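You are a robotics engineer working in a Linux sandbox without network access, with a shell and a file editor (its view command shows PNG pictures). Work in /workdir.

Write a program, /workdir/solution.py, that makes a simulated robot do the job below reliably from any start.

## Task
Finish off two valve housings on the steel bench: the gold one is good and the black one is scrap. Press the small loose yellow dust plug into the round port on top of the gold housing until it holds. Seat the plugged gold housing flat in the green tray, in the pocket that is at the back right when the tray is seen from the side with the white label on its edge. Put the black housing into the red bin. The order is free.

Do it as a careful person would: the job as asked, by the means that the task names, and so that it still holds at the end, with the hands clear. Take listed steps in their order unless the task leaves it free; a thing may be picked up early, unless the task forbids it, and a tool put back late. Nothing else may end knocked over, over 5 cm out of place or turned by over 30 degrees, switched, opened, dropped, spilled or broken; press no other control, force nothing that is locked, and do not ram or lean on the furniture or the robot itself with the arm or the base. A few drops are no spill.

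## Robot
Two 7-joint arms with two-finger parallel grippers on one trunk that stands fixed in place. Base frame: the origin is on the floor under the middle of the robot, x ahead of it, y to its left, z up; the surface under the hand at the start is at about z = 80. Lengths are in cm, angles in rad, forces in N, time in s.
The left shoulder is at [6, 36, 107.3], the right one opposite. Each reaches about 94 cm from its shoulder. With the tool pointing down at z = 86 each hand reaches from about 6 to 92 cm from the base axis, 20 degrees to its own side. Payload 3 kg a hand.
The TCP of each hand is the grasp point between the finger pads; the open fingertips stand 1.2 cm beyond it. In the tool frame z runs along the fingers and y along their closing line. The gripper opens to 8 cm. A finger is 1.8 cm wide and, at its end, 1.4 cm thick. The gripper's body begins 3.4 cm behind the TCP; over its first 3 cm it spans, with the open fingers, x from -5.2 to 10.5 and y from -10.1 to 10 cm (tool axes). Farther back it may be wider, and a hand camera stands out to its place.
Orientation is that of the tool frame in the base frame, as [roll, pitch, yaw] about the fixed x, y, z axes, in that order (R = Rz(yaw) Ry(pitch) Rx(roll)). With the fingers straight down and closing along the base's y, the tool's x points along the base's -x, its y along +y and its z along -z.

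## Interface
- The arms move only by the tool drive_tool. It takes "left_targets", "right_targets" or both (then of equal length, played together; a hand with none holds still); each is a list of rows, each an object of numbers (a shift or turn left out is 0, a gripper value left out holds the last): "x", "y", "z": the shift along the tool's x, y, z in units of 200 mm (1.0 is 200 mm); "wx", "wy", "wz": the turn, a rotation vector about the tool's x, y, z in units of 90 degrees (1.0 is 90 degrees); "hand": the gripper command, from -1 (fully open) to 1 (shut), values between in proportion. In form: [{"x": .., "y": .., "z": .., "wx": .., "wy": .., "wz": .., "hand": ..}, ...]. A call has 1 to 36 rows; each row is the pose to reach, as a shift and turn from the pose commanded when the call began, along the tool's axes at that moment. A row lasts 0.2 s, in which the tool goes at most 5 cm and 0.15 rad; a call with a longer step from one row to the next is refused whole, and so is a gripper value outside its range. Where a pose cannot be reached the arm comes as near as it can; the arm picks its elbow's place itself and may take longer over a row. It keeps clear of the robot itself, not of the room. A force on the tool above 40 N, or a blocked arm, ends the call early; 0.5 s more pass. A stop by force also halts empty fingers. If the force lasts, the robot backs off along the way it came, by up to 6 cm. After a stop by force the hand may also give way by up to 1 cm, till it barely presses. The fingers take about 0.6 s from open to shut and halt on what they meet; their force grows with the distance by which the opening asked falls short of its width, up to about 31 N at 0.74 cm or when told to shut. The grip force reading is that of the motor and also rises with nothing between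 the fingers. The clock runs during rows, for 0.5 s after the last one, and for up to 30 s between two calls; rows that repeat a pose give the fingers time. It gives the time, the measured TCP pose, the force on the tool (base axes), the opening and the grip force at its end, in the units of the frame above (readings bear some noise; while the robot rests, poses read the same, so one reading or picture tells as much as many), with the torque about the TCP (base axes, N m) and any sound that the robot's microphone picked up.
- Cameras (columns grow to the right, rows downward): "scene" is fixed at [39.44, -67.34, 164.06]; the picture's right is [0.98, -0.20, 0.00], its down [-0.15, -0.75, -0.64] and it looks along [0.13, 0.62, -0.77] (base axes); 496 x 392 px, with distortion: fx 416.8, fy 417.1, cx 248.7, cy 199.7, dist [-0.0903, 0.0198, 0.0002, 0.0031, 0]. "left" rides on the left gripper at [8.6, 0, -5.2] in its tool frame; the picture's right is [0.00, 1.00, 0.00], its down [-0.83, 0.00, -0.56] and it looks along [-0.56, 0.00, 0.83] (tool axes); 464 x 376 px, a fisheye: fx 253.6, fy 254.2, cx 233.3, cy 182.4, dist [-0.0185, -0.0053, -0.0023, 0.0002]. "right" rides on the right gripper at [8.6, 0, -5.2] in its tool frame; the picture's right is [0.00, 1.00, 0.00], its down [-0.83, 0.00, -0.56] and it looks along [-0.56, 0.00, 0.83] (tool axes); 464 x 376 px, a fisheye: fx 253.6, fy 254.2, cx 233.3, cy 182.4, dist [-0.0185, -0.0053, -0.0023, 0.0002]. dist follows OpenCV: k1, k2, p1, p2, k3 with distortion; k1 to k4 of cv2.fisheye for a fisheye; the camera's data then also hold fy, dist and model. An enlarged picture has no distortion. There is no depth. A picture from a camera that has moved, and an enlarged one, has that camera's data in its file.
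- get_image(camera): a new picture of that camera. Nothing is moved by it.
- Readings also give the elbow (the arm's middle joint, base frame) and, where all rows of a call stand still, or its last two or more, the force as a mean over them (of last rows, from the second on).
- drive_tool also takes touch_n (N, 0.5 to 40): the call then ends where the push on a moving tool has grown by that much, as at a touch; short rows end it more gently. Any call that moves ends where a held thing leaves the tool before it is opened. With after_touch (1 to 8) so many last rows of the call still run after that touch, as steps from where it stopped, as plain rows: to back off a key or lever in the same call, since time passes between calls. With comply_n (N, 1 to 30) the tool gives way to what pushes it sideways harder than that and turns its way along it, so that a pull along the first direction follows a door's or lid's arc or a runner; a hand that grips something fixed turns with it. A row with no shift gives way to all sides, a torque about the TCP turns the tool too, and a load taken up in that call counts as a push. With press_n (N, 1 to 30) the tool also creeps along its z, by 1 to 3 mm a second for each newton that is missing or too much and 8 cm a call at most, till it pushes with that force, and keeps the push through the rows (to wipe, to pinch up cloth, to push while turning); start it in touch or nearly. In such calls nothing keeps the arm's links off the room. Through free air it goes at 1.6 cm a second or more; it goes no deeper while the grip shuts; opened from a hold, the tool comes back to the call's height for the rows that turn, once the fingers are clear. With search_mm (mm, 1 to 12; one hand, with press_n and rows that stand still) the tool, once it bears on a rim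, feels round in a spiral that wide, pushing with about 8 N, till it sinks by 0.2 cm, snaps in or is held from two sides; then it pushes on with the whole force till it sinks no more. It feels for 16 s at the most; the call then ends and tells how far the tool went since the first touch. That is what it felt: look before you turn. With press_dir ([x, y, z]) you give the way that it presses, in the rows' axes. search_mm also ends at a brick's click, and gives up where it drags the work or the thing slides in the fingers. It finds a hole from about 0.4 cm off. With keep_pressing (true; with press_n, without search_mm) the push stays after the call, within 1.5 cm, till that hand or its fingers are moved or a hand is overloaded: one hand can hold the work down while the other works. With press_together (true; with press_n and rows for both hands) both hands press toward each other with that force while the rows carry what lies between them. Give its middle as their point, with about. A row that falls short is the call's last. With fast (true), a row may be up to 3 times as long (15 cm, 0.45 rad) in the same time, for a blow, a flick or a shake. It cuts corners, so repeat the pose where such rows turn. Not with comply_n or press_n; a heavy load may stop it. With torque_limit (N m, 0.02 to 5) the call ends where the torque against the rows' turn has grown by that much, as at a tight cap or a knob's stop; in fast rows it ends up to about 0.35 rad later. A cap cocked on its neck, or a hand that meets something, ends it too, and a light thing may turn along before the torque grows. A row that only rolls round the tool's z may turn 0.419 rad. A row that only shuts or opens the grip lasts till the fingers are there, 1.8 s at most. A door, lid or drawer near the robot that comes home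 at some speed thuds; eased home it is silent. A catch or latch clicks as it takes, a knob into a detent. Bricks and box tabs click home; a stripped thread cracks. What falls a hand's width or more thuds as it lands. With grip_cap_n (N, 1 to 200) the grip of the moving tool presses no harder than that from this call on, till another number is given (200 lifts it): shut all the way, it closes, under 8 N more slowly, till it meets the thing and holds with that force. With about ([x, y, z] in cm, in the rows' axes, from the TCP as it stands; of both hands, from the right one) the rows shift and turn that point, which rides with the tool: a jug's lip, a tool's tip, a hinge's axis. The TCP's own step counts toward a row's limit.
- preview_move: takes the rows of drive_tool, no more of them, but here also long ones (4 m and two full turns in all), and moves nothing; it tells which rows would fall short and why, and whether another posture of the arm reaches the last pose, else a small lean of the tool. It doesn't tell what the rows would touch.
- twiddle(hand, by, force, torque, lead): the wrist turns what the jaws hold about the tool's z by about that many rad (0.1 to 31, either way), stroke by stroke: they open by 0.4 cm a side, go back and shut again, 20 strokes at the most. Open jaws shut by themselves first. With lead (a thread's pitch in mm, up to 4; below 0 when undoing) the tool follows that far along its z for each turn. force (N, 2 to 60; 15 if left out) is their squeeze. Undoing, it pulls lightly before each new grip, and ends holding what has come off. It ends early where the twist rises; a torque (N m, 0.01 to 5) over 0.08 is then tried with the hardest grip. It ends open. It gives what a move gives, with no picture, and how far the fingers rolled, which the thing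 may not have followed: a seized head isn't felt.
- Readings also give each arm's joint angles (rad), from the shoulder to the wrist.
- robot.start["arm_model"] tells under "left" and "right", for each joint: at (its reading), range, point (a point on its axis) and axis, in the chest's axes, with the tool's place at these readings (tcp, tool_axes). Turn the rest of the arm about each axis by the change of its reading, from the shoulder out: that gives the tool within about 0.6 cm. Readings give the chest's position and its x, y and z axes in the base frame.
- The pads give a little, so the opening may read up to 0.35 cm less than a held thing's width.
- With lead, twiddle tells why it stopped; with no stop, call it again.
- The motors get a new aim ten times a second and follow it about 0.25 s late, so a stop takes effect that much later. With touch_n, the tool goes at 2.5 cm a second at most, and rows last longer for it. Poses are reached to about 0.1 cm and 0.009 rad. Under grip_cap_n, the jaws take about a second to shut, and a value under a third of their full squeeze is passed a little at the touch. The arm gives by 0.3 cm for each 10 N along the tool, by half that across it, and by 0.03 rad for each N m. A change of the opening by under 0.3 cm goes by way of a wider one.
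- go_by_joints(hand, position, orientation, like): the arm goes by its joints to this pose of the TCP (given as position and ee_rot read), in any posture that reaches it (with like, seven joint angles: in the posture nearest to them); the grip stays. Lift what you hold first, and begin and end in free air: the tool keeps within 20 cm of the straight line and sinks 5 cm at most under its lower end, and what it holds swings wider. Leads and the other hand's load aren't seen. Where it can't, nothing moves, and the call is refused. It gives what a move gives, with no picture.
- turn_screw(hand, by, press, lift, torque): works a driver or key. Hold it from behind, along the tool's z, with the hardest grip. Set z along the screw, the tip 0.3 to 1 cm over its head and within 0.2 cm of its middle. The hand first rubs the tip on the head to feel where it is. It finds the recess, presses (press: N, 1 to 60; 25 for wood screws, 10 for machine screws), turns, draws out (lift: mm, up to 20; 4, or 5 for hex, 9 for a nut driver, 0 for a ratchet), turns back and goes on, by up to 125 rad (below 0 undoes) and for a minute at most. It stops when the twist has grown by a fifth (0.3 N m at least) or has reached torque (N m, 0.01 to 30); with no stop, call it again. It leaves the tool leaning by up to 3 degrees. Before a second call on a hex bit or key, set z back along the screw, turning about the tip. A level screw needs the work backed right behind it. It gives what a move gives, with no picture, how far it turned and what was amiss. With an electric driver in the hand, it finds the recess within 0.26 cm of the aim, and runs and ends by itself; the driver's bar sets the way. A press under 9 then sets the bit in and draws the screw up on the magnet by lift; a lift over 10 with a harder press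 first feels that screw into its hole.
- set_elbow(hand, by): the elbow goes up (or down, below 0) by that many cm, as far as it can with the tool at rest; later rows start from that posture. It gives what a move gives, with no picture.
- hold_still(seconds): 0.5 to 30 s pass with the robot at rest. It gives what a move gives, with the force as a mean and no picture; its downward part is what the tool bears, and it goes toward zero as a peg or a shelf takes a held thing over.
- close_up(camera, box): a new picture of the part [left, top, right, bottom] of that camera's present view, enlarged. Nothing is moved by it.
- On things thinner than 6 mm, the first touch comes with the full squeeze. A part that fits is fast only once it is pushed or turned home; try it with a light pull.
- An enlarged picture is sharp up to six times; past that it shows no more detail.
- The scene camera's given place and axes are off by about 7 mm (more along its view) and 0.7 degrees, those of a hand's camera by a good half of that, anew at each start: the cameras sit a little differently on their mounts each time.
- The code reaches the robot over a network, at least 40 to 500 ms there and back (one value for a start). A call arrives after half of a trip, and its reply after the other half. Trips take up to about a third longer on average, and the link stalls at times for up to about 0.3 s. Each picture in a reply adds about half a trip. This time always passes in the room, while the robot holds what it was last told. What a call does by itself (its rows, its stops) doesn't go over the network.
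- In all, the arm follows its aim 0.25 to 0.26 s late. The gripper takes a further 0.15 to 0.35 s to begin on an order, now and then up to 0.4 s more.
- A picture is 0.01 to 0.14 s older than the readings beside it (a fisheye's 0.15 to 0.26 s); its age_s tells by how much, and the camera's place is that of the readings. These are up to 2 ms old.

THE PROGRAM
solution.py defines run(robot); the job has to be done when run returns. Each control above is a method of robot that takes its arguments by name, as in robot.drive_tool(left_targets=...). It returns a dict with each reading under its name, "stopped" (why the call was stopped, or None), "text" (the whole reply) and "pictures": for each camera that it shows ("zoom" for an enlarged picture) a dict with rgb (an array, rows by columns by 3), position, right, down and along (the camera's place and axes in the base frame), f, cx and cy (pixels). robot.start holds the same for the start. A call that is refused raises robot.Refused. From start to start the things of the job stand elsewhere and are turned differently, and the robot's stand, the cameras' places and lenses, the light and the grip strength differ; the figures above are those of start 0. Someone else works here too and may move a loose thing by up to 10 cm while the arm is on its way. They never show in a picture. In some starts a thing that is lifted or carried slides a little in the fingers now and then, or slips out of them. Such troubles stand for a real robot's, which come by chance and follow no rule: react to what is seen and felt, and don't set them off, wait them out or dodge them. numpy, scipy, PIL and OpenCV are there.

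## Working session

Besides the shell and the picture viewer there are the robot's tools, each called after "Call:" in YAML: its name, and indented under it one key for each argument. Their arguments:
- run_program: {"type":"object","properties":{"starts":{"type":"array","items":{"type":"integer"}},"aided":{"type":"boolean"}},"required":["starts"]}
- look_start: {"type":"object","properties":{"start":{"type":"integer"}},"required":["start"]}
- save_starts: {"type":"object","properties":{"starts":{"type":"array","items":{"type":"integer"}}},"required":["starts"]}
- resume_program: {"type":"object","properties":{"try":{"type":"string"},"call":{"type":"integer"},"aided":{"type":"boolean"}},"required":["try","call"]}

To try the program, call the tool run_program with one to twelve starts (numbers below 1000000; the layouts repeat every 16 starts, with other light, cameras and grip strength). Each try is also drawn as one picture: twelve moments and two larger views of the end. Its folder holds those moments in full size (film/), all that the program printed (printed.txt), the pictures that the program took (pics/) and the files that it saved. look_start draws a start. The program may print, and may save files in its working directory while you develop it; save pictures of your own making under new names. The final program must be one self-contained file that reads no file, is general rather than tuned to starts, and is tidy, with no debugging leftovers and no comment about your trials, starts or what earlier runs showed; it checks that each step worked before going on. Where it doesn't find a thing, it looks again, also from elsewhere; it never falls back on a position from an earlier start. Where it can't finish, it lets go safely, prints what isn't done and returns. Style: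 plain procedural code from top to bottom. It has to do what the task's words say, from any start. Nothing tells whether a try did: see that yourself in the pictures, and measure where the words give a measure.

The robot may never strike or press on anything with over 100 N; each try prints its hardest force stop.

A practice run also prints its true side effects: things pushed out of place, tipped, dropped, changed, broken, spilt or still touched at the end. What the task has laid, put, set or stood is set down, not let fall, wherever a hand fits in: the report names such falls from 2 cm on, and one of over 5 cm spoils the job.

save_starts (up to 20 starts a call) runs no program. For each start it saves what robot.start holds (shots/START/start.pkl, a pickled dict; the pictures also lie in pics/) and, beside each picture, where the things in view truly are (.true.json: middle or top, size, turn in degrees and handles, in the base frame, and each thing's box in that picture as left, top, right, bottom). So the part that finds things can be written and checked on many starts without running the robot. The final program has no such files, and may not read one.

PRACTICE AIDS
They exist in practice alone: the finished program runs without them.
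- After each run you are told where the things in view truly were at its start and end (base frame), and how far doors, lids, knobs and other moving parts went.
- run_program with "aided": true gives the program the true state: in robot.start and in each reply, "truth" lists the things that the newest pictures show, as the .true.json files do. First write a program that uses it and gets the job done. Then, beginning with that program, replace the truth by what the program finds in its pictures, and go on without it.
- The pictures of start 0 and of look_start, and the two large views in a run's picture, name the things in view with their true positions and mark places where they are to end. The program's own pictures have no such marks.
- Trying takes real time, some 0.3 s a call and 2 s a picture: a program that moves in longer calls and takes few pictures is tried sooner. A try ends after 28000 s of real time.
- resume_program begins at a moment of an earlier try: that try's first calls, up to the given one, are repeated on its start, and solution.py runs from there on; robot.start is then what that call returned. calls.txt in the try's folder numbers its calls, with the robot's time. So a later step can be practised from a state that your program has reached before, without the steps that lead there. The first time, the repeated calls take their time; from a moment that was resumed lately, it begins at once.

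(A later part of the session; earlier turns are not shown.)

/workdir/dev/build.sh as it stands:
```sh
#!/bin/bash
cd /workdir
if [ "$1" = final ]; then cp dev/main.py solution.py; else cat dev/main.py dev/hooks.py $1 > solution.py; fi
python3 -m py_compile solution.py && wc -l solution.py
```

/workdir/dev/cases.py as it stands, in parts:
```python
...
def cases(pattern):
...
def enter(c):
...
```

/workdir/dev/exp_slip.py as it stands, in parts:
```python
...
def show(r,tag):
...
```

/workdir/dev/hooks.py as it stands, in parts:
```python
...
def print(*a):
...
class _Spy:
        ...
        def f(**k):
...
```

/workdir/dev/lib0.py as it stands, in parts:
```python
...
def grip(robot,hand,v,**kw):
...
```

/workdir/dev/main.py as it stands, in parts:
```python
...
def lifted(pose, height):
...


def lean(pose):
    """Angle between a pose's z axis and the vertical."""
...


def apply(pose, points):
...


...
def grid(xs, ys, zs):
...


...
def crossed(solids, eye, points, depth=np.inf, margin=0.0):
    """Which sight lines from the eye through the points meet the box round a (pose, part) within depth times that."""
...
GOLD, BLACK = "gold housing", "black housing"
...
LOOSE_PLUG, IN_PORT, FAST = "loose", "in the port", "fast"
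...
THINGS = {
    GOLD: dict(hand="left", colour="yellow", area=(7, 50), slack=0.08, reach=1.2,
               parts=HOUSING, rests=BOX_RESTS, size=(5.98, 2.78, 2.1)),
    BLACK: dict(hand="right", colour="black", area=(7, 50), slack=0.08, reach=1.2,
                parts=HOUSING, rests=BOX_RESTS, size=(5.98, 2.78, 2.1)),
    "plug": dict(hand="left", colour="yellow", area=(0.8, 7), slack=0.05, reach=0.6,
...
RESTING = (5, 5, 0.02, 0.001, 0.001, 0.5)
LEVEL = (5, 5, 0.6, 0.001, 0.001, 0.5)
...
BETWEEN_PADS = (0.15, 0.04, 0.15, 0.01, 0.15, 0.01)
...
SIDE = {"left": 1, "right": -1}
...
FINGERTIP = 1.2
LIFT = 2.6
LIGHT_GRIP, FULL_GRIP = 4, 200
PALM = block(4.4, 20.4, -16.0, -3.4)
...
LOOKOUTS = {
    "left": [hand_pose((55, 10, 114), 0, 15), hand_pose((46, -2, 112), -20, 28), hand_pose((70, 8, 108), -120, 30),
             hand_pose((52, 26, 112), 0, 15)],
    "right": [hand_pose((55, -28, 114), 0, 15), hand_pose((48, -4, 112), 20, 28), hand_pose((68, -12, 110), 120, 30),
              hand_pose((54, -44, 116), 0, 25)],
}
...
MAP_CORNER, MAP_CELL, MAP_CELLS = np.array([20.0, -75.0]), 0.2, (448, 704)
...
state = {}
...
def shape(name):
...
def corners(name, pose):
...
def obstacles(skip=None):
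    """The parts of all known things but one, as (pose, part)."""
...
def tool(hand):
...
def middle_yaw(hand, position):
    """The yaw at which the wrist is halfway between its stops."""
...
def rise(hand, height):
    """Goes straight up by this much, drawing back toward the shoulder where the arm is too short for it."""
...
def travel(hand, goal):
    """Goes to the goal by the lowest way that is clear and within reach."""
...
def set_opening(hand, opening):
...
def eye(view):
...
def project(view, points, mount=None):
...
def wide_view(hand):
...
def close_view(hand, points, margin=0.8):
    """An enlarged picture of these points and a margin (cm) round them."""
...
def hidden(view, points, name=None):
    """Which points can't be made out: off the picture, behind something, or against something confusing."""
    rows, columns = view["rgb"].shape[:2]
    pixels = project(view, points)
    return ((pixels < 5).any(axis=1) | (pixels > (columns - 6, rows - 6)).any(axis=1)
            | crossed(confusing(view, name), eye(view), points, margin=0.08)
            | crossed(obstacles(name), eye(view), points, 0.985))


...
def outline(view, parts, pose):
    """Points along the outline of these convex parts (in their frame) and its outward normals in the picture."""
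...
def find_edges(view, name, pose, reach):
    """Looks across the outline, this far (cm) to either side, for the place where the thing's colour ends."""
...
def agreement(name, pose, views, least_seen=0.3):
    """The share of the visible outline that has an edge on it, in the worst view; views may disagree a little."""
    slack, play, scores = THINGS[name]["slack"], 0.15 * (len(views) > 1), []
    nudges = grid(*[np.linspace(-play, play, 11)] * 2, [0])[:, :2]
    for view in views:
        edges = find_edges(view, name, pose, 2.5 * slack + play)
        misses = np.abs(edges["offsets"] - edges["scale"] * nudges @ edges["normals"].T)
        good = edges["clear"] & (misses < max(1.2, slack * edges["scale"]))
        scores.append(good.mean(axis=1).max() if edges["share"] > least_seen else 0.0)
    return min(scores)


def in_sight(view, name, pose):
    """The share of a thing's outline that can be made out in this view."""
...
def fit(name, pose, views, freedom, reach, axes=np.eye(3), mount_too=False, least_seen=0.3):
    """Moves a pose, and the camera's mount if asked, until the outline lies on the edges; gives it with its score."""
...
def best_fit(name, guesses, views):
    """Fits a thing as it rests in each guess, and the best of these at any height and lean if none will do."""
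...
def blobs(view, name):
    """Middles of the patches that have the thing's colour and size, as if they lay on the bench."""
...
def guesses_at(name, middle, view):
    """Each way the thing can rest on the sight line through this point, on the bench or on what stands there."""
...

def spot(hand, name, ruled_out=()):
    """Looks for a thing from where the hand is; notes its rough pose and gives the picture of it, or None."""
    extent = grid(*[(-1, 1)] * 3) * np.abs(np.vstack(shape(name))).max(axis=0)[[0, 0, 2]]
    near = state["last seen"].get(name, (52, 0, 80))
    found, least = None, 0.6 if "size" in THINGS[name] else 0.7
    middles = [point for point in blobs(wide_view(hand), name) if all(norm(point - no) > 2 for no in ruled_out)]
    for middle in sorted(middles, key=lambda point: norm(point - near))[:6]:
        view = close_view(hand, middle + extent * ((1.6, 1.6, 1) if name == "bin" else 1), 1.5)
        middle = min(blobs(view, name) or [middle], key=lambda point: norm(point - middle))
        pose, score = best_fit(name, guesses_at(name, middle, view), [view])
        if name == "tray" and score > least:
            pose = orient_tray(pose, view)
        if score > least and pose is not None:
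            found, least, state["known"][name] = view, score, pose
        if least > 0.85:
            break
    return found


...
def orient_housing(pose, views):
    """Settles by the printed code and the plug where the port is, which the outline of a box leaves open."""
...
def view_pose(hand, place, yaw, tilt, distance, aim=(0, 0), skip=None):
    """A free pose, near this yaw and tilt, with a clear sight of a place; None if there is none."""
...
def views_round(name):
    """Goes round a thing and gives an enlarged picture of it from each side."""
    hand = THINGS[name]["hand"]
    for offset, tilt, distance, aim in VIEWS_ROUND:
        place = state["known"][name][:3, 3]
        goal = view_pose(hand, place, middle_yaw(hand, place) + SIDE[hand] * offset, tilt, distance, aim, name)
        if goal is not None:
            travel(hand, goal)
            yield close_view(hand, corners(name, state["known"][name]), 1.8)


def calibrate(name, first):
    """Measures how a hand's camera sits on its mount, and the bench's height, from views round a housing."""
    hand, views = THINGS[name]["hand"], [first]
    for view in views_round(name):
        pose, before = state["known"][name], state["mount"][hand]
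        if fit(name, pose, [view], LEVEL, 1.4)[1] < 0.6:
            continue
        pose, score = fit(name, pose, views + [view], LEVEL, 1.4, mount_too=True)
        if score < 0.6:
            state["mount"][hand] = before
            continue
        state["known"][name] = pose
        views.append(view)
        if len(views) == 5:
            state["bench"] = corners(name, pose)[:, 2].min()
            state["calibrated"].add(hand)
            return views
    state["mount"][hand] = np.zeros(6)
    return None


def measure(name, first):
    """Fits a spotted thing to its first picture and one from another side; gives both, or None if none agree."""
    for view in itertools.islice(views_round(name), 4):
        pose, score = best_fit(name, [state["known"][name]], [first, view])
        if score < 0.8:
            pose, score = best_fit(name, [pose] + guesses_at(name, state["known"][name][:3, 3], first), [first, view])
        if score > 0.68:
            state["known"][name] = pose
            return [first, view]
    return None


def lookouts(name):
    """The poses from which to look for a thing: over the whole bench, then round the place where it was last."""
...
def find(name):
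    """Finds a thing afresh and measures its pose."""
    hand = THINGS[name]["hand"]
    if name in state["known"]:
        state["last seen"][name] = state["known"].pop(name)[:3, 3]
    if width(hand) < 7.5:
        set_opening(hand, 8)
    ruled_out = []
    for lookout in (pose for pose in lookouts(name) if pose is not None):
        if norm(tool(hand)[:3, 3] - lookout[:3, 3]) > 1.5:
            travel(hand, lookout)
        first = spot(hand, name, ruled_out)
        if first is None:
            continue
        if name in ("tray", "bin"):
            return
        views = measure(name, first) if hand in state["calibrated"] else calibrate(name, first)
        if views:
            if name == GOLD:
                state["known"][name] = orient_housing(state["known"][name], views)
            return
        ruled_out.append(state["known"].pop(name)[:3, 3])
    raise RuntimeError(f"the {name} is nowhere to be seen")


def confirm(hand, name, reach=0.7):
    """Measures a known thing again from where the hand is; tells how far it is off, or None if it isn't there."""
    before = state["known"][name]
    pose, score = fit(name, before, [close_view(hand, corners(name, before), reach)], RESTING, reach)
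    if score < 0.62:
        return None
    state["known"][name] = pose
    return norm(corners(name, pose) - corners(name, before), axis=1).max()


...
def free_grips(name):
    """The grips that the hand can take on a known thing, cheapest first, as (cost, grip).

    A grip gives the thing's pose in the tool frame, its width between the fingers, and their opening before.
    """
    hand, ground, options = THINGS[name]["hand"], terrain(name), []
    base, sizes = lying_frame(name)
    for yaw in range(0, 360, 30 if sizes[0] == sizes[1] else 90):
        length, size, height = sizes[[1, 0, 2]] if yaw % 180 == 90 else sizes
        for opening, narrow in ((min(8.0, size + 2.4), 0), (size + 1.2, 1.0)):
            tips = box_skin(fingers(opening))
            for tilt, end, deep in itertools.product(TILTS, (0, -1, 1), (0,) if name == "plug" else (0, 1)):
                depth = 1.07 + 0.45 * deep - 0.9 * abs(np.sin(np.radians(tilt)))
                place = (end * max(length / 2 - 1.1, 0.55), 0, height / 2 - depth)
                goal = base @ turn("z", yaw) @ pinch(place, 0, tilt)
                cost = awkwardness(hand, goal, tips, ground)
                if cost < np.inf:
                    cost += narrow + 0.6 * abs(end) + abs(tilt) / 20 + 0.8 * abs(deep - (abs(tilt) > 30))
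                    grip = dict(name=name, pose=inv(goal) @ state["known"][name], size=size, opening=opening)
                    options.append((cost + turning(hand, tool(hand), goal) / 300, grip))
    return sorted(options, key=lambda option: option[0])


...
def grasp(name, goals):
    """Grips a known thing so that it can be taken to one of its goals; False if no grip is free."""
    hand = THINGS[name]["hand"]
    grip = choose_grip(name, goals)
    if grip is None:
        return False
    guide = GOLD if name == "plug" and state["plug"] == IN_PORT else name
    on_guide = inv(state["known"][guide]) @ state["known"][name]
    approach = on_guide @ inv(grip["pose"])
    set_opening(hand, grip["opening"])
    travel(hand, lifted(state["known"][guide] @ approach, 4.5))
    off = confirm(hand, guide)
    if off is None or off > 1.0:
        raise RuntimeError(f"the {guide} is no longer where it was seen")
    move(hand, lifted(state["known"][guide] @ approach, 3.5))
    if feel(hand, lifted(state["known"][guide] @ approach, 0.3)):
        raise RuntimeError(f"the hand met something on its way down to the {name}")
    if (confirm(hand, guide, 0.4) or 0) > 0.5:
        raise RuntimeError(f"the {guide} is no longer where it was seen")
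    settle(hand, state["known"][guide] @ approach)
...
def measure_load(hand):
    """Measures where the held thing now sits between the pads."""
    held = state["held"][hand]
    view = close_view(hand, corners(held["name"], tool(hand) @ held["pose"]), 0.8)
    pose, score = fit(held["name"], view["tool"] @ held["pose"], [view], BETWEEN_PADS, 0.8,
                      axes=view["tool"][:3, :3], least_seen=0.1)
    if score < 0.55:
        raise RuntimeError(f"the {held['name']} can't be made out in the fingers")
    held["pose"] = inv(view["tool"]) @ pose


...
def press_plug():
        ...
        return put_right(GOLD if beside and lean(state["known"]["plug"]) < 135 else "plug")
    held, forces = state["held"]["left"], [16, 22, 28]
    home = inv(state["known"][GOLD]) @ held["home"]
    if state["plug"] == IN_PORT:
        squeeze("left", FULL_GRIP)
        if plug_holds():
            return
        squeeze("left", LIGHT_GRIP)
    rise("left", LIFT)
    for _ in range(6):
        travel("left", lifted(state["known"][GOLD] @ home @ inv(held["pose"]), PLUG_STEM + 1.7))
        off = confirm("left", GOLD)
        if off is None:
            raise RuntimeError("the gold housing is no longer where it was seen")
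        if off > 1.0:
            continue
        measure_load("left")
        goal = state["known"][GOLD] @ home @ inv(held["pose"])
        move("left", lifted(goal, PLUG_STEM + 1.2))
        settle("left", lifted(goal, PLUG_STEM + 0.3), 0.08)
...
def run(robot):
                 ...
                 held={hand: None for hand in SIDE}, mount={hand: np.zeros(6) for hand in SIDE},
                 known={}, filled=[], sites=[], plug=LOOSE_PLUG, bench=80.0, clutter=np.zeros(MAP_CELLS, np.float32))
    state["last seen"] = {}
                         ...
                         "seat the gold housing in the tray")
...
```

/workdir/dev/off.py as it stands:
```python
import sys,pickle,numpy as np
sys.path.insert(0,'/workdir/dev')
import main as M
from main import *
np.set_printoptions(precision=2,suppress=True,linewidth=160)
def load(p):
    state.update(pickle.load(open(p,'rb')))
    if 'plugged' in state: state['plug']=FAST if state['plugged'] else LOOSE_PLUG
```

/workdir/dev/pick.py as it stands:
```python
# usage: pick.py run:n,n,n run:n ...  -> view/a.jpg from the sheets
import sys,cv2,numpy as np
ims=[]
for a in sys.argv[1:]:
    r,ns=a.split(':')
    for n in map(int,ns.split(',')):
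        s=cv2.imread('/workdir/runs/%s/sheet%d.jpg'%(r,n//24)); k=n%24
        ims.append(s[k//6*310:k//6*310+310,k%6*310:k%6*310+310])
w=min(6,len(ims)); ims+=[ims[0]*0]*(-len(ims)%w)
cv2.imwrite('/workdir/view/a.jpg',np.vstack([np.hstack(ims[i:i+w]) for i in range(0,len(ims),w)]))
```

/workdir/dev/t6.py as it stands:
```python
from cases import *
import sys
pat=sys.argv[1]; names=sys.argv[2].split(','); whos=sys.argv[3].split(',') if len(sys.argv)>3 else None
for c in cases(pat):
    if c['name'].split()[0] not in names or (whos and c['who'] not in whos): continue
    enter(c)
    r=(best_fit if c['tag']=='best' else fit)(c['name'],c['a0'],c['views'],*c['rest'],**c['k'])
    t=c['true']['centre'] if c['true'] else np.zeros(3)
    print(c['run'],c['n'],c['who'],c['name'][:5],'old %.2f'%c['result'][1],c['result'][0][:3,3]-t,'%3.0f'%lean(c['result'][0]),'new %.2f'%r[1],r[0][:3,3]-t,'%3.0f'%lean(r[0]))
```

```bash
cd /workdir; cat > dev/ed.py <<'E'
p='/workdir/dev/main.py'; s=open(p).read()
def rep(a,b):
    global s
    assert s.count(a)==1,(s.count(a),a)
    s=s.replace(a,b)
def save(): open(p,'w').write(s)
E
cd dev; python3 - <<'E'
from ed import *
rep('''def spot(hand, name, ruled_out=()):
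    """Looks for a thing from where the hand is; notes its rough pose and gives the picture of it, or None."""
    extent = grid(*[(-1, 1)] * 3) * np.abs(np.vstack(shape(name))).max(axis=0)[[0, 0, 2]]
    near = state["last seen"].get(name, (52, 0, 80))
    found, least = None, 0.6 if "size" in THINGS[name] else 0.7
    middles = [point for point in blobs(wide_view(hand), name) if all(norm(point - no) > 2 for no in ruled_out)]
''','''def spot(hand, name, least=0.75, ruled_out=()):
    """Looks for a thing from where the hand is; notes its rough pose and gives the picture of it, or None."""
    extent = grid(*[(-1, 1)] * 3) * np.abs(np.vstack(shape(name))).max(axis=0)[[0, 0, 2]]
    near, found = state["last seen"].get(name, (52, 0, 80)), None
    middles = [point for point in blobs(wide_view(hand), name)
               if norm(point[:2]) < REACH and all(norm(point - no) > 2 for no in ruled_out)]
''')
rep('''        if name == "tray" and score > least:
''','''        score *= min(1, 0.65 + 0.5 * in_sight(view, name, pose))
        if name == "tray" and score > least:
''')
rep('''LIFT = 2.6
''','''REACH = 92
LIFT = 2.6
''')
rep('''    hand, views = THINGS[name]["hand"], [first]
    for view in views_round(name):
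        pose, before = state["known"][name], state["mount"][hand]
        if fit(name, pose, [view], LEVEL, 1.4)[1] < 0.6:
            continue
        pose, score = fit(name, pose, views + [view], LEVEL, 1.4, mount_too=True)
        if score < 0.6:
            state["mount"][hand] = before
            continue
        state["known"][name] = pose
        views.append(view)
        if len(views) == 5:
            state["bench"] = corners(name, pose)[:, 2].min()
            state["calibrated"].add(hand)
            return views
''','''    hand, views = THINGS[name]["hand"], [first]
    for count, view in enumerate(views_round(name), 2):
        pose, before = state["known"][name], state["mount"][hand]
        pose, score = fit(name, pose, views + [view], LEVEL, 1.4, mount_too=True)
        if score > 0.65 and abs(corners(name, pose)[:, 2].min() - state["bench"]) < 2.5:
            state["known"][name] = pose
            views.append(view)
        else:
            state["mount"][hand] = before
        if len(views) == 5:
            state["bench"] = corners(name, pose)[:, 2].min()
            state["calibrated"].add(hand)
            return views
        if count - len(views) > 2:
            break
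''')
rep('''        if score < 0.8:
            pose, score = best_fit(name, [pose] + guesses''','''        if score < 0.92:
            pose, score = best_fit(name, [pose] + guesses''')
rep('''        if score > 0.68:
            state["known"][name] = pose
            return [first, view]''','''        if score > 0.7:
            state["known"][name] = pose
            return [first, view]''')
rep('''    hand = THINGS[name]["hand"]
    yield from LOOKOUTS[hand]
    if name in state["last seen"]:
        place = state["last seen"][name]
        for offset in (120, 40, -40, -120):
            yield view_pose(hand, place, middle_yaw(hand, place) + SIDE[hand] * offset, -20, 20)
    yield LOOKOUTS[hand][0]
''','''    hand = THINGS[name]["hand"]
    yield from LOOKOUTS[hand]
    if name in state["last seen"]:
        place = state["last seen"][name]
        for offset in (120, 40, -40, -120):
            pose = view_pose(hand, place, middle_yaw(hand, place) + SIDE[hand] * offset, -20, 20)
            if pose is not None:
                yield pose
''')
rep('''    """Finds a thing afresh and measures its pose."""
''','''    """Finds a thing afresh and measures its pose; a poor likeness is followed up only if there is no good one."""
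''')
rep('''    ruled_out = []
    for lookout in (pose for pose in lookouts(name) if pose is not None):
        if norm(tool(hand)[:3, 3] - lookout[:3, 3]) > 1.5:
            travel(hand, lookout)
        first = spot(hand, name, ruled_out)
        if first is None:
            continue
        if name in ("tray", "bin"):
            return
        views = measure(name, first) if hand in state["calibrated"] else calibrate(name, first)
        if views:
            if name == GOLD:
                state["known"][name] = orient_housing(state["known"][name], views)
            return
        ruled_out.append(state["known"].pop(name)[:3, 3])
''','''    for least in (0.75, 0.58):
        ruled_out = []
        for lookout in lookouts(name):
            if norm(tool(hand)[:3, 3] - lookout[:3, 3]) > 1.5:
                travel(hand, lookout)
            first = spot(hand, name, least, ruled_out)
            if first is None:
                continue
            if name in ("tray", "bin"):
                return
            views = measure(name, first) if hand in state["calibrated"] else calibrate(name, first)
            if views:
                if name == GOLD:
                    state["known"][name] = orient_housing(state["known"][name], views)
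                return
            ruled_out.append(state["known"].pop(name)[:3, 3])
''')
rep('''    """Measures a known thing again from where the hand is; tells how far it is off, or None if it isn't there."""
    before = state["known"][name]
    pose, score = fit(name, before, [close_view(hand, corners(name, before), reach)], RESTING, reach)
    if score < 0.62:
''','''    """Measures a known thing again if it is in sight; tells how far it is off, or None if it isn't there."""
    before = state["known"][name]
    view = close_view(hand, corners(name, before), reach)
    if in_sight(view, name, before) < 0.15:
        return 0.0
    pose, score = fit(name, before, [view], RESTING, reach, least_seen=0.08)
    if score < 0.62:
''')
rep('''    """Measures where the held thing now sits between the pads."""
    held = state["held"][hand]
    view = close_view(hand, corners(held["name"], tool(hand) @ held["pose"]), 0.8)
    pose, score = fit(held["name"], view["tool"] @ held["pose"], [view], BETWEEN_PADS, 0.8,
                      axes=view["tool"][:3, :3], least_seen=0.1)
    if score < 0.55:
        raise RuntimeError(f"the {held['name']} can't be made out in the fingers")
    held["pose"] = inv(view["tool"]) @ pose
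''','''    """Measures where the held thing now sits between the pads, if enough of it is in sight."""
    held = state["held"][hand]
    name, pose = held["name"], tool(hand) @ held["pose"]
    view = close_view(hand, corners(name, pose), 0.8)
    if in_sight(view, name, pose) < 0.15:
        return
    pose, score = fit(name, pose, [view], BETWEEN_PADS, 0.8, axes=view["tool"][:3, :3], least_seen=0.08)
    if score < 0.55:
        raise RuntimeError(f"the {name} is not where it was in the fingers")
    held["pose"] = inv(view["tool"]) @ pose
''')
rep('''    rise("left", LIFT)
    for _ in range(6):
''','''    rise("left", LIFT)
    measure_load("left")
    for _ in range(6):
''')
rep('''                    cost += narrow + 0.6 * abs(end) + abs(tilt) / 20 + 0.8 * abs(deep - (abs(tilt) > 30))
''','''                    cost += narrow + 0.6 * abs(end) + abs(tilt) / 20 + 0.8 * abs(deep - (abs(tilt) > 30))
                    cost += 0.7 * sum(norm(goal - tried) < 0.6 for tried in state["tried"])
''')
rep('''    """The grips that the hand can take on a known thing, cheapest first, as (cost, grip).
''','''    """The grips that the hand can take on a known thing, cheapest first, as (cost, grip); new ones are preferred.
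''')
rep('''    set_opening(hand, grip["opening"])
    travel(hand, lifted(state["known"][guide] @ approach, 4.5))
''','''    state["tried"].append(state["known"][guide] @ approach)
    set_opening(hand, grip["opening"])
    travel(hand, lifted(state["known"][guide] @ approach, 4.5))
''')
rep('''known={}, filled=[], sites=[], plug=LOOSE_PLUG, bench=80.0, clutter=np.zeros(MAP_CELLS, np.float32))''','''known={}, filled=[], sites=[], tried=[], plug=LOOSE_PLUG, bench=80.0,
                 clutter=np.zeros(MAP_CELLS, np.float32))''')
save()
E
cd ..; sed -i 's/state.setdefault(.clutter/state.setdefault("tried",[]); state.setdefault('"'"'clutter/' dev/cases.py; python3 dev/t6.py '020_start1[345]' gold,black calibrate | cut -c1-130 | tail -45; dev/build.sh
```

```text
020_start14 25 calibrate gold  old 1.00 [-0.05 -0.1   0.17]   0 new 1.00 [-0.05 -0.1   0.17]   0
020_start14 26 calibrate gold  old 1.00 [-0.18 -0.14  0.19]   0 new 1.00 [-0.18 -0.14  0.19]   0
020_start14 27 calibrate gold  old 1.00 [-0.08 -0.09 -0.05]   0 new 1.00 [-0.08 -0.09 -0.05]   0
020_start15 12 calibrate black old 0.83 [ 50.38 -34.21  -4.59]  38 new 0.83 [ 50.38 -34.21  -4.59]  38
020_start15 13 calibrate black old 0.00 [ 48.93 -34.26  -0.88]  38 new 0.00 [ 48.93 -34.26  -0.88]  38
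020_start15 14 calibrate black old 0.00 [ 45.3  -33.6    1.84]  38 new 0.00 [ 45.3  -33.6    1.84]  38
020_start15 15 calibrate black old 0.12 [ 44.07 -35.03   1.93]  38 new 0.12 [ 44.07 -35.03   1.93]  38
020_start15 16 calibrate black old 0.70 [ 51.86 -38.52  -6.66]  38 new 0.70 [ 51.86 -38.52  -6.66]  38
020_start15 17 calibrate black old 0.00 [ 51.78 -37.8   -2.38]  38 new 0.00 [ 51.78 -37.8   -2.38]  38
020_start15 21 calibrate black old 0.00 [ 0.36 -6.46  0.3 ]  90 new 0.00 [ 0.36 -6.46  0.3 ]  90
020_start15 22 calibrate black old 0.00 [ 0.36 -6.46  0.3 ]  90 new 0.00 [ 0.36 -6.46  0.3 ]  90
020_start15 23 calibrate black old 0.00 [ 0.36 -6.46  0.3 ]  90 new 0.00 [ 0.36 -6.46  0.3 ]  90
020_start15 24 calibrate black old 0.00 [ 0.36 -6.46  0.3 ]  90 new 0.00 [ 0.36 -6.46  0.3 ]  90
020_start15 25 calibrate black old 0.00 [ 0.36 -6.46  0.3 ]  90 new 0.00 [ 0.36 -6.46  0.3 ]  90
020_start15 26 calibrate black old 0.00 [ 0.36 -6.46  0.3 ]  90 new 0.00 [ 0.36 -6.46  0.3 ]  90
020_start15 31 calibrate black old 0.00 [ 19.74 -12.97   0.66]  90 new 0.00 [ 19.74 -12.97   0.66]  90
020_start15 32 calibrate black old 0.00 [ 19.74 -12.97   0.66]  90 new 0.00 [ 19.74 -12.97   0.66]  90
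020_start15 33 calibrate black old 0.00 [ 19.74 -12.97   0.66]  90 new 0.00 [ 19.74 -12.97   0.66]  90
020_start15 34 calibrate black old 0.46 [ 19.85 -12.45   1.12]  90 new 0.46 [ 19.85 -12.45   1.12]  90
020_start15 35 calibrate black old 0.01 [ 19.99 -12.97   0.65]  90 new 0.01 [ 19.99 -12.97   0.65]  90
020_start15 36 calibrate black old 0.00 [ 19.74 -12.97   0.66]  90 new 0.00 [ 19.74 -12.97   0.66]  90
020_start15 43 calibrate black old 0.75 [ 57.51 -30.32 -13.59]  90 new 0.75 [ 57.51 -30.32 -13.59]  90
020_start15 44 calibrate black old 0.00 [ 57.99 -30.42 -10.22]  90 new 0.00 [ 57.99 -30.42 -10.22]  90
020_start15 46 calibrate black old 0.84 [ 50.46 -34.12  -4.67] 142 new 0.84 [ 50.46 -34.12  -4.67] 142
020_start15 47 calibrate black old 0.00 [ 50.28 -34.31  -1.77] 142 new 0.00 [ 50.28 -34.31  -1.77] 142
020_start15 48 calibrate black old 0.00 [ 45.55 -33.57   1.67] 142 new 0.00 [ 45.55 -33.57   1.67] 142
020_start15 49 calibrate black old 0.13 [ 43.9  -33.58   1.77] 142 new 0.13 [ 43.9  -33.58   1.77] 142
020_start15 50 calibrate black old 0.69 [ 51.87 -38.4   -6.53] 142 new 0.69 [ 51.87 -38.4   -6.53] 142
020_start15 51 calibrate black old 0.00 [ 51.74 -37.79  -2.35] 142 new 0.00 [ 51.74 -37.79  -2.35] 142
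020_start15 56 calibrate black old 0.93 [0.08 0.15 0.1 ]  12 new 0.93 [0.08 0.15 0.1 ]  12
020_start15 57 calibrate black old 0.72 [0.16 0.08 0.1 ]  12 new 0.58 [0.16 0.08 0.1 ]  12
020_start15 58 calibrate black old 0.82 [ 0.3  -0.06  0.05]  12 new 0.82 [ 0.3  -0.06  0.05]  12
020_start15 59 calibrate black old 0.63 [ 0.13 -0.14  0.12]  12 new 0.47 [ 0.13 -0.14  0.12]  12
020_start15 60 calibrate black old 0.82 [0.37 0.09 0.34]  12 new 0.82 [0.37 0.09 0.34]  12
020_start15 61 calibrate black old 0.65 [ 0.15 -0.    0.26]  12 new 0.44 [ 0.15 -0.    0.26]  12
020_start15 62 calibrate black old 0.93 [0.06 0.03 0.11]  12 new 0.93 [0.06 0.03 0.11]  12
020_start15 63 calibrate black old 0.63 [0.14 0.   0.04]  12 new 0.44 [0.14 0.   0.04]  12
020_start15 72 calibrate gold  old 1.00 [-0.54  0.35  0.23]   0 new 1.00 [-0.54  0.35  0.23]   0
020_start15 73 calibrate gold  old 0.99 [-0.18  0.05  0.29]   0 new 1.00 [-0.18  0.05  0.29]   0
020_start15 74 calibrate gold  old 1.00 [-0.03  0.03  0.32]   0 new 1.00 [-0.03  0.03  0.32]   0
020_start15 75 calibrate gold  old 0.99 [-0.07  0.19  0.37]   0 new 0.99 [-0.07  0.19  0.37]   0
020_start15 76 calibrate gold  old 1.00 [ 0.   -0.05  0.39]   0 new 1.00 [ 0.   -0.05  0.39]   0
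020_start15 77 calibrate gold  old 1.00 [-0.07  0.05  0.13]   0 new 0.99 [-0.07  0.05  0.13]   0
020_start15 78 calibrate gold  old 1.00 [-0.13  0.03  0.18]   0 new 1.00 [-0.13  0.03  0.18]   0
020_start15 79 calibrate gold  old 1.00 [-0.09  0.05  0.02]   0 new 0.99 [-0.09  0.05  0.02]   0
1479 solution.py
```

```bash
cd /workdir; cat > dev/t9.py <<'E'
from cases import *
import sys,collections
R=collections.defaultdict(list)
for c in cases(sys.argv[1]):
    if len(c['views'])<2 or c['name']=='plug': continue
    if not c['true'] or norm(c['result'][0][:3,3]-c['true']['centre'])>2: continue
    enter(c)
    r=(best_fit if c['tag']=='best' else fit)(c['name'],c['a0'],c['views'],*c['rest'],**c['k'])
    R[c['name'][:5],c['who']].append('%s:%d=%.2f'%(c['run'].replace('_start','.'),c['n'],r[1]) if r[1]<0.85 else '')
for k,v in R.items(): print(k,len(v),' '.join(x for x in v if x))
E
cd dev; python3 t9.py '0[12][890]_*'
```

```text
('black', 'calibrate') 64 018.1:26=0.81 018.1:28=0.81 018.1:30=0.81 018.1:32=0.81 019.4:16=0.73 019.4:18=0.70 019.6:8=0.75 019.6:10=0.73 019.6:12=0.73 019.6:14=0.73 019.7:18=0.71 019.7:20=0.71 019.7:22=0.71 019.7:24=0.71 019.8:8=0.78 019.8:10=0.77 019.8:12=0.76 019.8:14=0.75 020.13:7=0.82 020.13:9=0.81 020.13:11=0.84 020.13:13=0.81 020.14:13=0.81 020.15:57=0.58 020.15:59=0.47 020.15:61=0.44 020.15:63=0.44 020.9:13=0.85
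('gold ', 'calibrate') 65 018.1:49=0.71 018.1:62=0.83
('gold ', 'measure') 86 019.2:42=0.79 019.2:49=0.39 019.2:50=0.73 019.5:42=0.79 019.6:59=0.60 019.6:60=0.72 019.8:44=0.79 019.8:50=0.78 019.8:56=0.76 019.8:64=0.78 020.11:42=0.75
('black', 'measure') 11 020.12:29=0.74 020.12:30=0.74
```

```bash
cd /workdir/dev; python3 - <<'E'
from ed import *
rep('''    slack, play, scores = THINGS[name]["slack"], 0.15 * (len(views) > 1), []
''','''    slack, play, scores = THINGS[name]["slack"] * min(1.7, np.sqrt(len(views))), 0.12 * (len(views) > 1), []
''')
save()
E
python3 t9.py '0[12][890]_*'; python3 t8.py '0[12][890]_*' | awk '{print $6,$9}' | sort | uniq -c | awk '{printf "%s/%s ",$2,$3}'; cd ..; dev/build.sh
```

```text
('black', 'calibrate') 64 018.1:26=0.82 019.6:8=0.78 019.6:10=0.80 019.6:12=0.80 019.6:14=0.80 019.7:18=0.72 019.7:20=0.72 019.7:22=0.72 019.7:24=0.72 020.13:7=0.79 020.13:9=0.78 020.13:11=0.79 020.13:13=0.79 020.15:57=0.75 020.15:59=0.67 020.15:61=0.62 020.15:63=0.61
('gold ', 'calibrate') 65 018.1:49=0.75 018.1:62=0.83
('gold ', 'measure') 86 019.2:42=0.79 019.2:49=0.43 019.2:50=0.73 019.5:42=0.81 019.6:59=0.65 019.6:60=0.80 019.8:44=0.79 019.8:50=0.78 019.8:56=0.77 019.8:64=0.78 020.11:42=0.75
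('black', 'measure') 11 020.12:29=0.78 020.12:30=0.78
0.79/0.25 0.83/0.53 0.88/0.29 0.89/0.24 0.92/0.50 0.92/0.62 0.94/0.23 0.94/0.24 0.94/0.25 0.94/0.42 0.94/0.64 0.96/0.25 0.96/0.27 0.96/0.28 0.96/0.38 0.96/0.47 0.96/0.53 0.96/0.55 0.96/0.63 0.97/0.51 0.97/0.55 0.98/0.26 0.98/0.54 0.98/0.55 0.98/0.57 0.98/0.63 0.98/0.68 0.99/0.54 0.99/0.55 0.99/0.56 1.00/0.46 1.00/0.49 1.00/0.54 1.00/0.55 1.00/0.56 1.00/0.57 1.00/0.58 1.00/0.75 1.00/0.86 1.00/0.89 1479 solution.py
```

```bash
cd /workdir; python3 dev/pick.py 019_start7:16,17,18,20 019_start6:6,7,8,59,60 019_start2:42,49,50 019_start8:44,50,56,64 020_start12:29 020_start13:7
```

```text
(no output)
```

View /workdir/view/a.jpg

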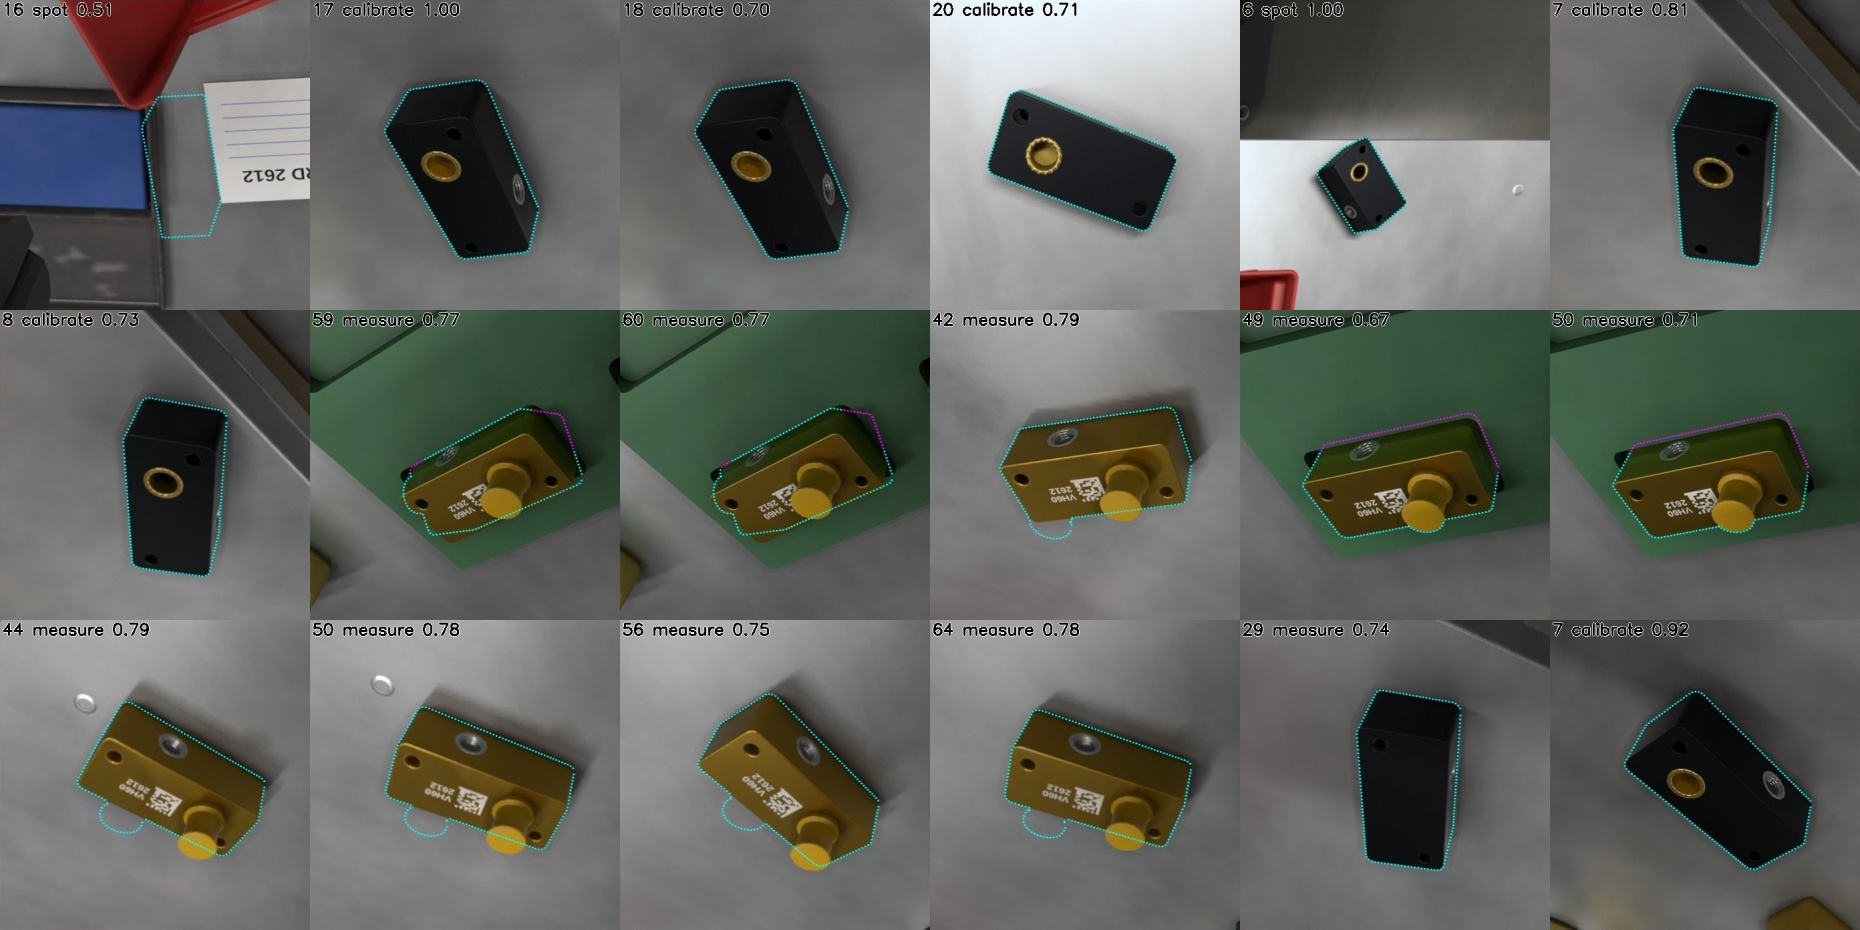

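```bash
cd /workdir/dev; python3 - <<'E'
from ed import *
rep('''    if name == GOLD:
        seen &= ~glancing''','''    if name in (GOLD, BLACK):
        seen &= ~glancing''')
save()
E
cat > show.py <<'E'
# usage: show.py run:n,n ... -> view/a.jpg : refit, all views, outline points green=edge on it, red=not, magenta=hidden
from cases import *
import sys
ims=[]
for a in sys.argv[1:]:
    r,ns=a.split(':'); ns=list(map(int,ns.split(',')))
    for c in cases(r):
        if c['n'] not in ns: continue
        enter(c); name=c['name']
        pose,score=(best_fit if c['tag']=='best' else fit)(name,c['a0'],c['views'],*c['rest'],**c['k'])
        for v in c['views'][-2:]:
            im=np.clip(v['rgb']*1.3,0,255).astype(np.uint8).copy()
            for u in project(v,apply(pose,outline(v,shape(name),pose)[0])): cv2.circle(im,tuple((u*16).astype(int).tolist()),12,(255,0,255),-1,cv2.LINE_AA,4)
            e=find_edges(v,name,pose,2.5*THINGS[name]['slack'])
            ok=e['clear']&(abs(e['offsets'])<max(1.2,THINGS[name]['slack']*e['scale']))
            for u,o in zip(project(v,apply(pose,e['points'])),ok): cv2.circle(im,tuple((u*16).astype(int).tolist()),20,(0,255,0) if o else (255,0,0),-1,cv2.LINE_AA,4)
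            cv2.putText(im,'%d %.2f (%.2f) %.2f'%(c['n'],score,ok.mean(),e['share']),(3,22),0,0.8,(255,255,255),2)
            ims.append(cv2.resize(im,(450,450),interpolation=cv2.INTER_AREA))
w=min(4,len(ims)); ims+=[ims[0]*0]*(-len(ims)%w)
cv2.imwrite('/workdir/view/a.jpg',np.vstack([np.hstack(ims[i:i+w]) for i in range(0,len(ims),w)])[...,::-1])
E
python3 show.py 019_start2:49,50 019_start6:59,60
```

```text
(no output)
```

View /workdir/view/a.jpg

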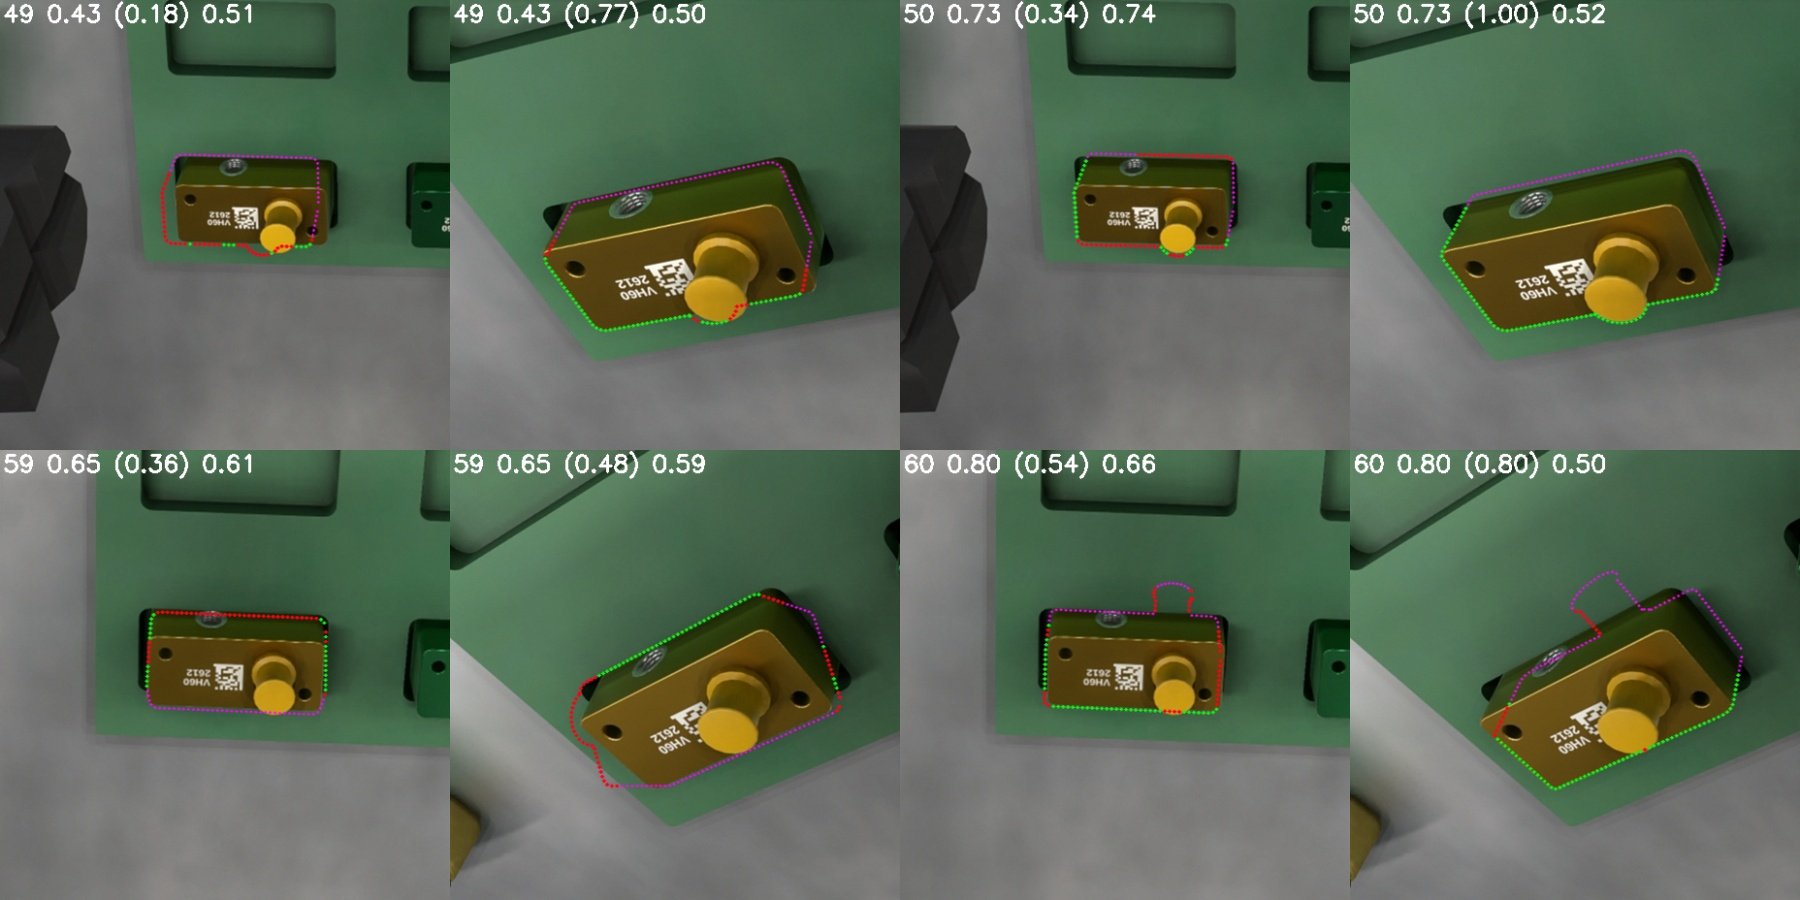

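```bash
cd /workdir/dev; python3 - <<'E'
from ed import *
rep('''crossed(obstacles(name), eye(view), points, 0.985))''','''crossed(obstacles(name), eye(view), points, 1 - 0.2 / norm(points - eye(view), axis=1)))''')
save()
E
cat > t10.py <<'E'
from cases import *
import sys
for c in cases(sys.argv[1]):
    if c['name']!=GOLD or c['who'] not in ('spot','measure') or c['true']['centre'][2]<81.5: continue
    enter(c); V=c['views']
    G=c['a0'] if c['who']=='spot' else guesses_at(GOLD,c['a0'][0][:3,3],V[0])
    if c['who']=='measure' and len(c['a0'])>1: continue
    F=sorted([fit(GOLD,g,V,RESTING,1.2) for g in G],key=lambda r:-r[1])
    good=lambda f: lean(f[0])<3 and norm(f[0][:3,3]-c['true']['centre'])<0.35
    g=[f for f in F if good(f)]; w=[f for f in F if not good(f)]
    d=lambda f:'%.2f l%3.0f dz%4.1f sh%.2f'%(f[1],lean(f[0]),f[0][2,3]-c['true']['centre'][2],min(in_sight(v,GOLD,f[0]) for v in V))
    print(c['run'][4:],c['n'],c['who'][:4],c['true']['centre'][2],'good',d(g[0]) if g else None,'| wrong',d(w[0]))
E
python3 t10.py '0[12][890]_*'
```

```text
start0 42 spot 82.4 good 0.76 l  0 dz 0.1 sh1.00 | wrong 0.67 l  0 dz-1.5 sh0.60
start0 43 meas 82.4 good 0.66 l  0 dz 0.1 sh1.00 | wrong 0.74 l  0 dz-0.6 sh0.55
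start0 48 spot 81.9 good None | wrong 0.90 l  0 dz-1.0 sh0.49
start0 49 meas 81.9 good 1.00 l  0 dz-0.1 sh0.50 | wrong 0.76 l 90 dz-0.5 sh0.40
start1 55 spot 81.9 good None | wrong 0.20 l 90 dz 1.0 sh1.00
start1 86 spot 81.9 good None | wrong 0.88 l  0 dz-1.0 sh0.50
start1 87 meas 81.9 good 1.00 l  0 dz-0.1 sh0.50 | wrong 0.83 l 90 dz-0.5 sh0.44
start2 48 spot 81.9 good None | wrong 0.94 l  0 dz-0.8 sh0.48
start2 49 meas 81.9 good 1.00 l  0 dz 0.0 sh0.51 | wrong 0.66 l 90 dz 0.3 sh0.57
start3 50 spot 81.9 good None | wrong 0.94 l  0 dz-0.8 sh0.52
start3 51 meas 81.9 good 1.00 l  0 dz 0.1 sh0.54 | wrong 0.96 l  0 dz-0.8 sh0.50
start3 53 spot 81.9 good None | wrong 0.90 l  0 dz-0.8 sh0.53
start3 54 meas 81.9 good 0.98 l  0 dz 0.0 sh0.55 | wrong 0.94 l  0 dz-0.8 sh0.51
start3 56 spot 82.6 good 0.57 l  0 dz 0.1 sh0.86 | wrong 0.80 l 90 dz-1.1 sh0.42
start3 57 meas 82.6 good 0.73 l  0 dz 0.1 sh0.85 | wrong 0.70 l 90 dz-1.1 sh0.42
start3 67 spot 81.9 good None | wrong 0.92 l  0 dz-0.8 sh0.53
start3 68 meas 81.9 good 0.98 l  0 dz 0.1 sh0.55 | wrong 0.71 l 90 dz-0.4 sh0.47
start4 67 spot 81.9 good None | wrong 0.93 l  0 dz-0.9 sh0.49
start4 68 meas 81.9 good 1.00 l  0 dz 0.0 sh0.51 | wrong 0.77 l  0 dz 0.7 sh0.67
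start5 48 spot 81.9 good None | wrong 0.82 l  0 dz-0.9 sh0.52
start5 49 meas 81.9 good 0.99 l  0 dz-0.1 sh0.65 | wrong 0.81 l 90 dz 0.2 sh0.66
start6 58 spot 81.9 good None | wrong 0.69 l  0 dz-0.8 sh0.59
start6 59 meas 81.9 good 1.00 l  0 dz-0.1 sh0.54 | wrong 0.83 l 90 dz-0.4 sh0.49
start6 62 spot 81.9 good None | wrong 0.66 l  0 dz-0.8 sh0.59
start6 63 spot 81.9 good None | wrong 0.44 l  0 dz-0.8 sh0.85
start6 64 meas 81.9 good 1.00 l  0 dz-0.0 sh0.50 | wrong 0.88 l 90 dz-0.4 sh0.46
start7 66 spot 81.9 good None | wrong 0.47 l 90 dz-0.5 sh0.85
start7 89 spot 81.9 good None | wrong 0.46 l 90 dz-0.5 sh0.85
start8 72 spot 81.9 good None | wrong 0.94 l  0 dz-0.8 sh0.49
start8 73 meas 81.9 good 1.00 l  0 dz 0.0 sh0.50 | wrong 0.88 l 90 dz-0.4 sh0.40
start10 45 spot 81.9 good 1.00 l  0 dz-0.0 sh0.65 | wrong 0.97 l 90 dz 0.3 sh0.67
start10 46 meas 81.9 good 0.99 l  0 dz 0.1 sh0.56 | wrong 0.63 l 90 dz 0.3 sh0.56
start11 51 spot 81.9 good 0.99 l  0 dz-0.0 sh0.65 | wrong 0.97 l 90 dz 0.3 sh0.67
start11 52 meas 81.9 good 0.99 l  0 dz-0.0 sh0.56 | wrong 0.65 l 90 dz-0.4 sh0.49
start12 92 spot 81.9 good 1.00 l  0 dz-0.1 sh0.57 | wrong 0.92 l  0 dz-0.9 sh0.51
start12 93 meas 81.9 good 1.00 l  0 dz-0.0 sh0.52 | wrong 0.59 l 90 dz 0.2 sh0.52
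start15 98 spot 81.9 good 1.00 l  0 dz 0.0 sh0.50 | wrong 0.93 l  0 dz-0.8 sh0.50
start15 99 meas 81.9 good 1.00 l  0 dz-0.0 sh0.50 | wrong 0.85 l 90 dz-0.3 sh0.40
start9 44 spot 81.9 good 1.00 l  0 dz-0.1 sh0.53 | wrong 0.92 l  0 dz-0.9 sh0.49
start9 45 meas 81.9 good 1.00 l  0 dz-0.1 sh0.52 | wrong 0.68 l 90 dz-0.6 sh0.43
```

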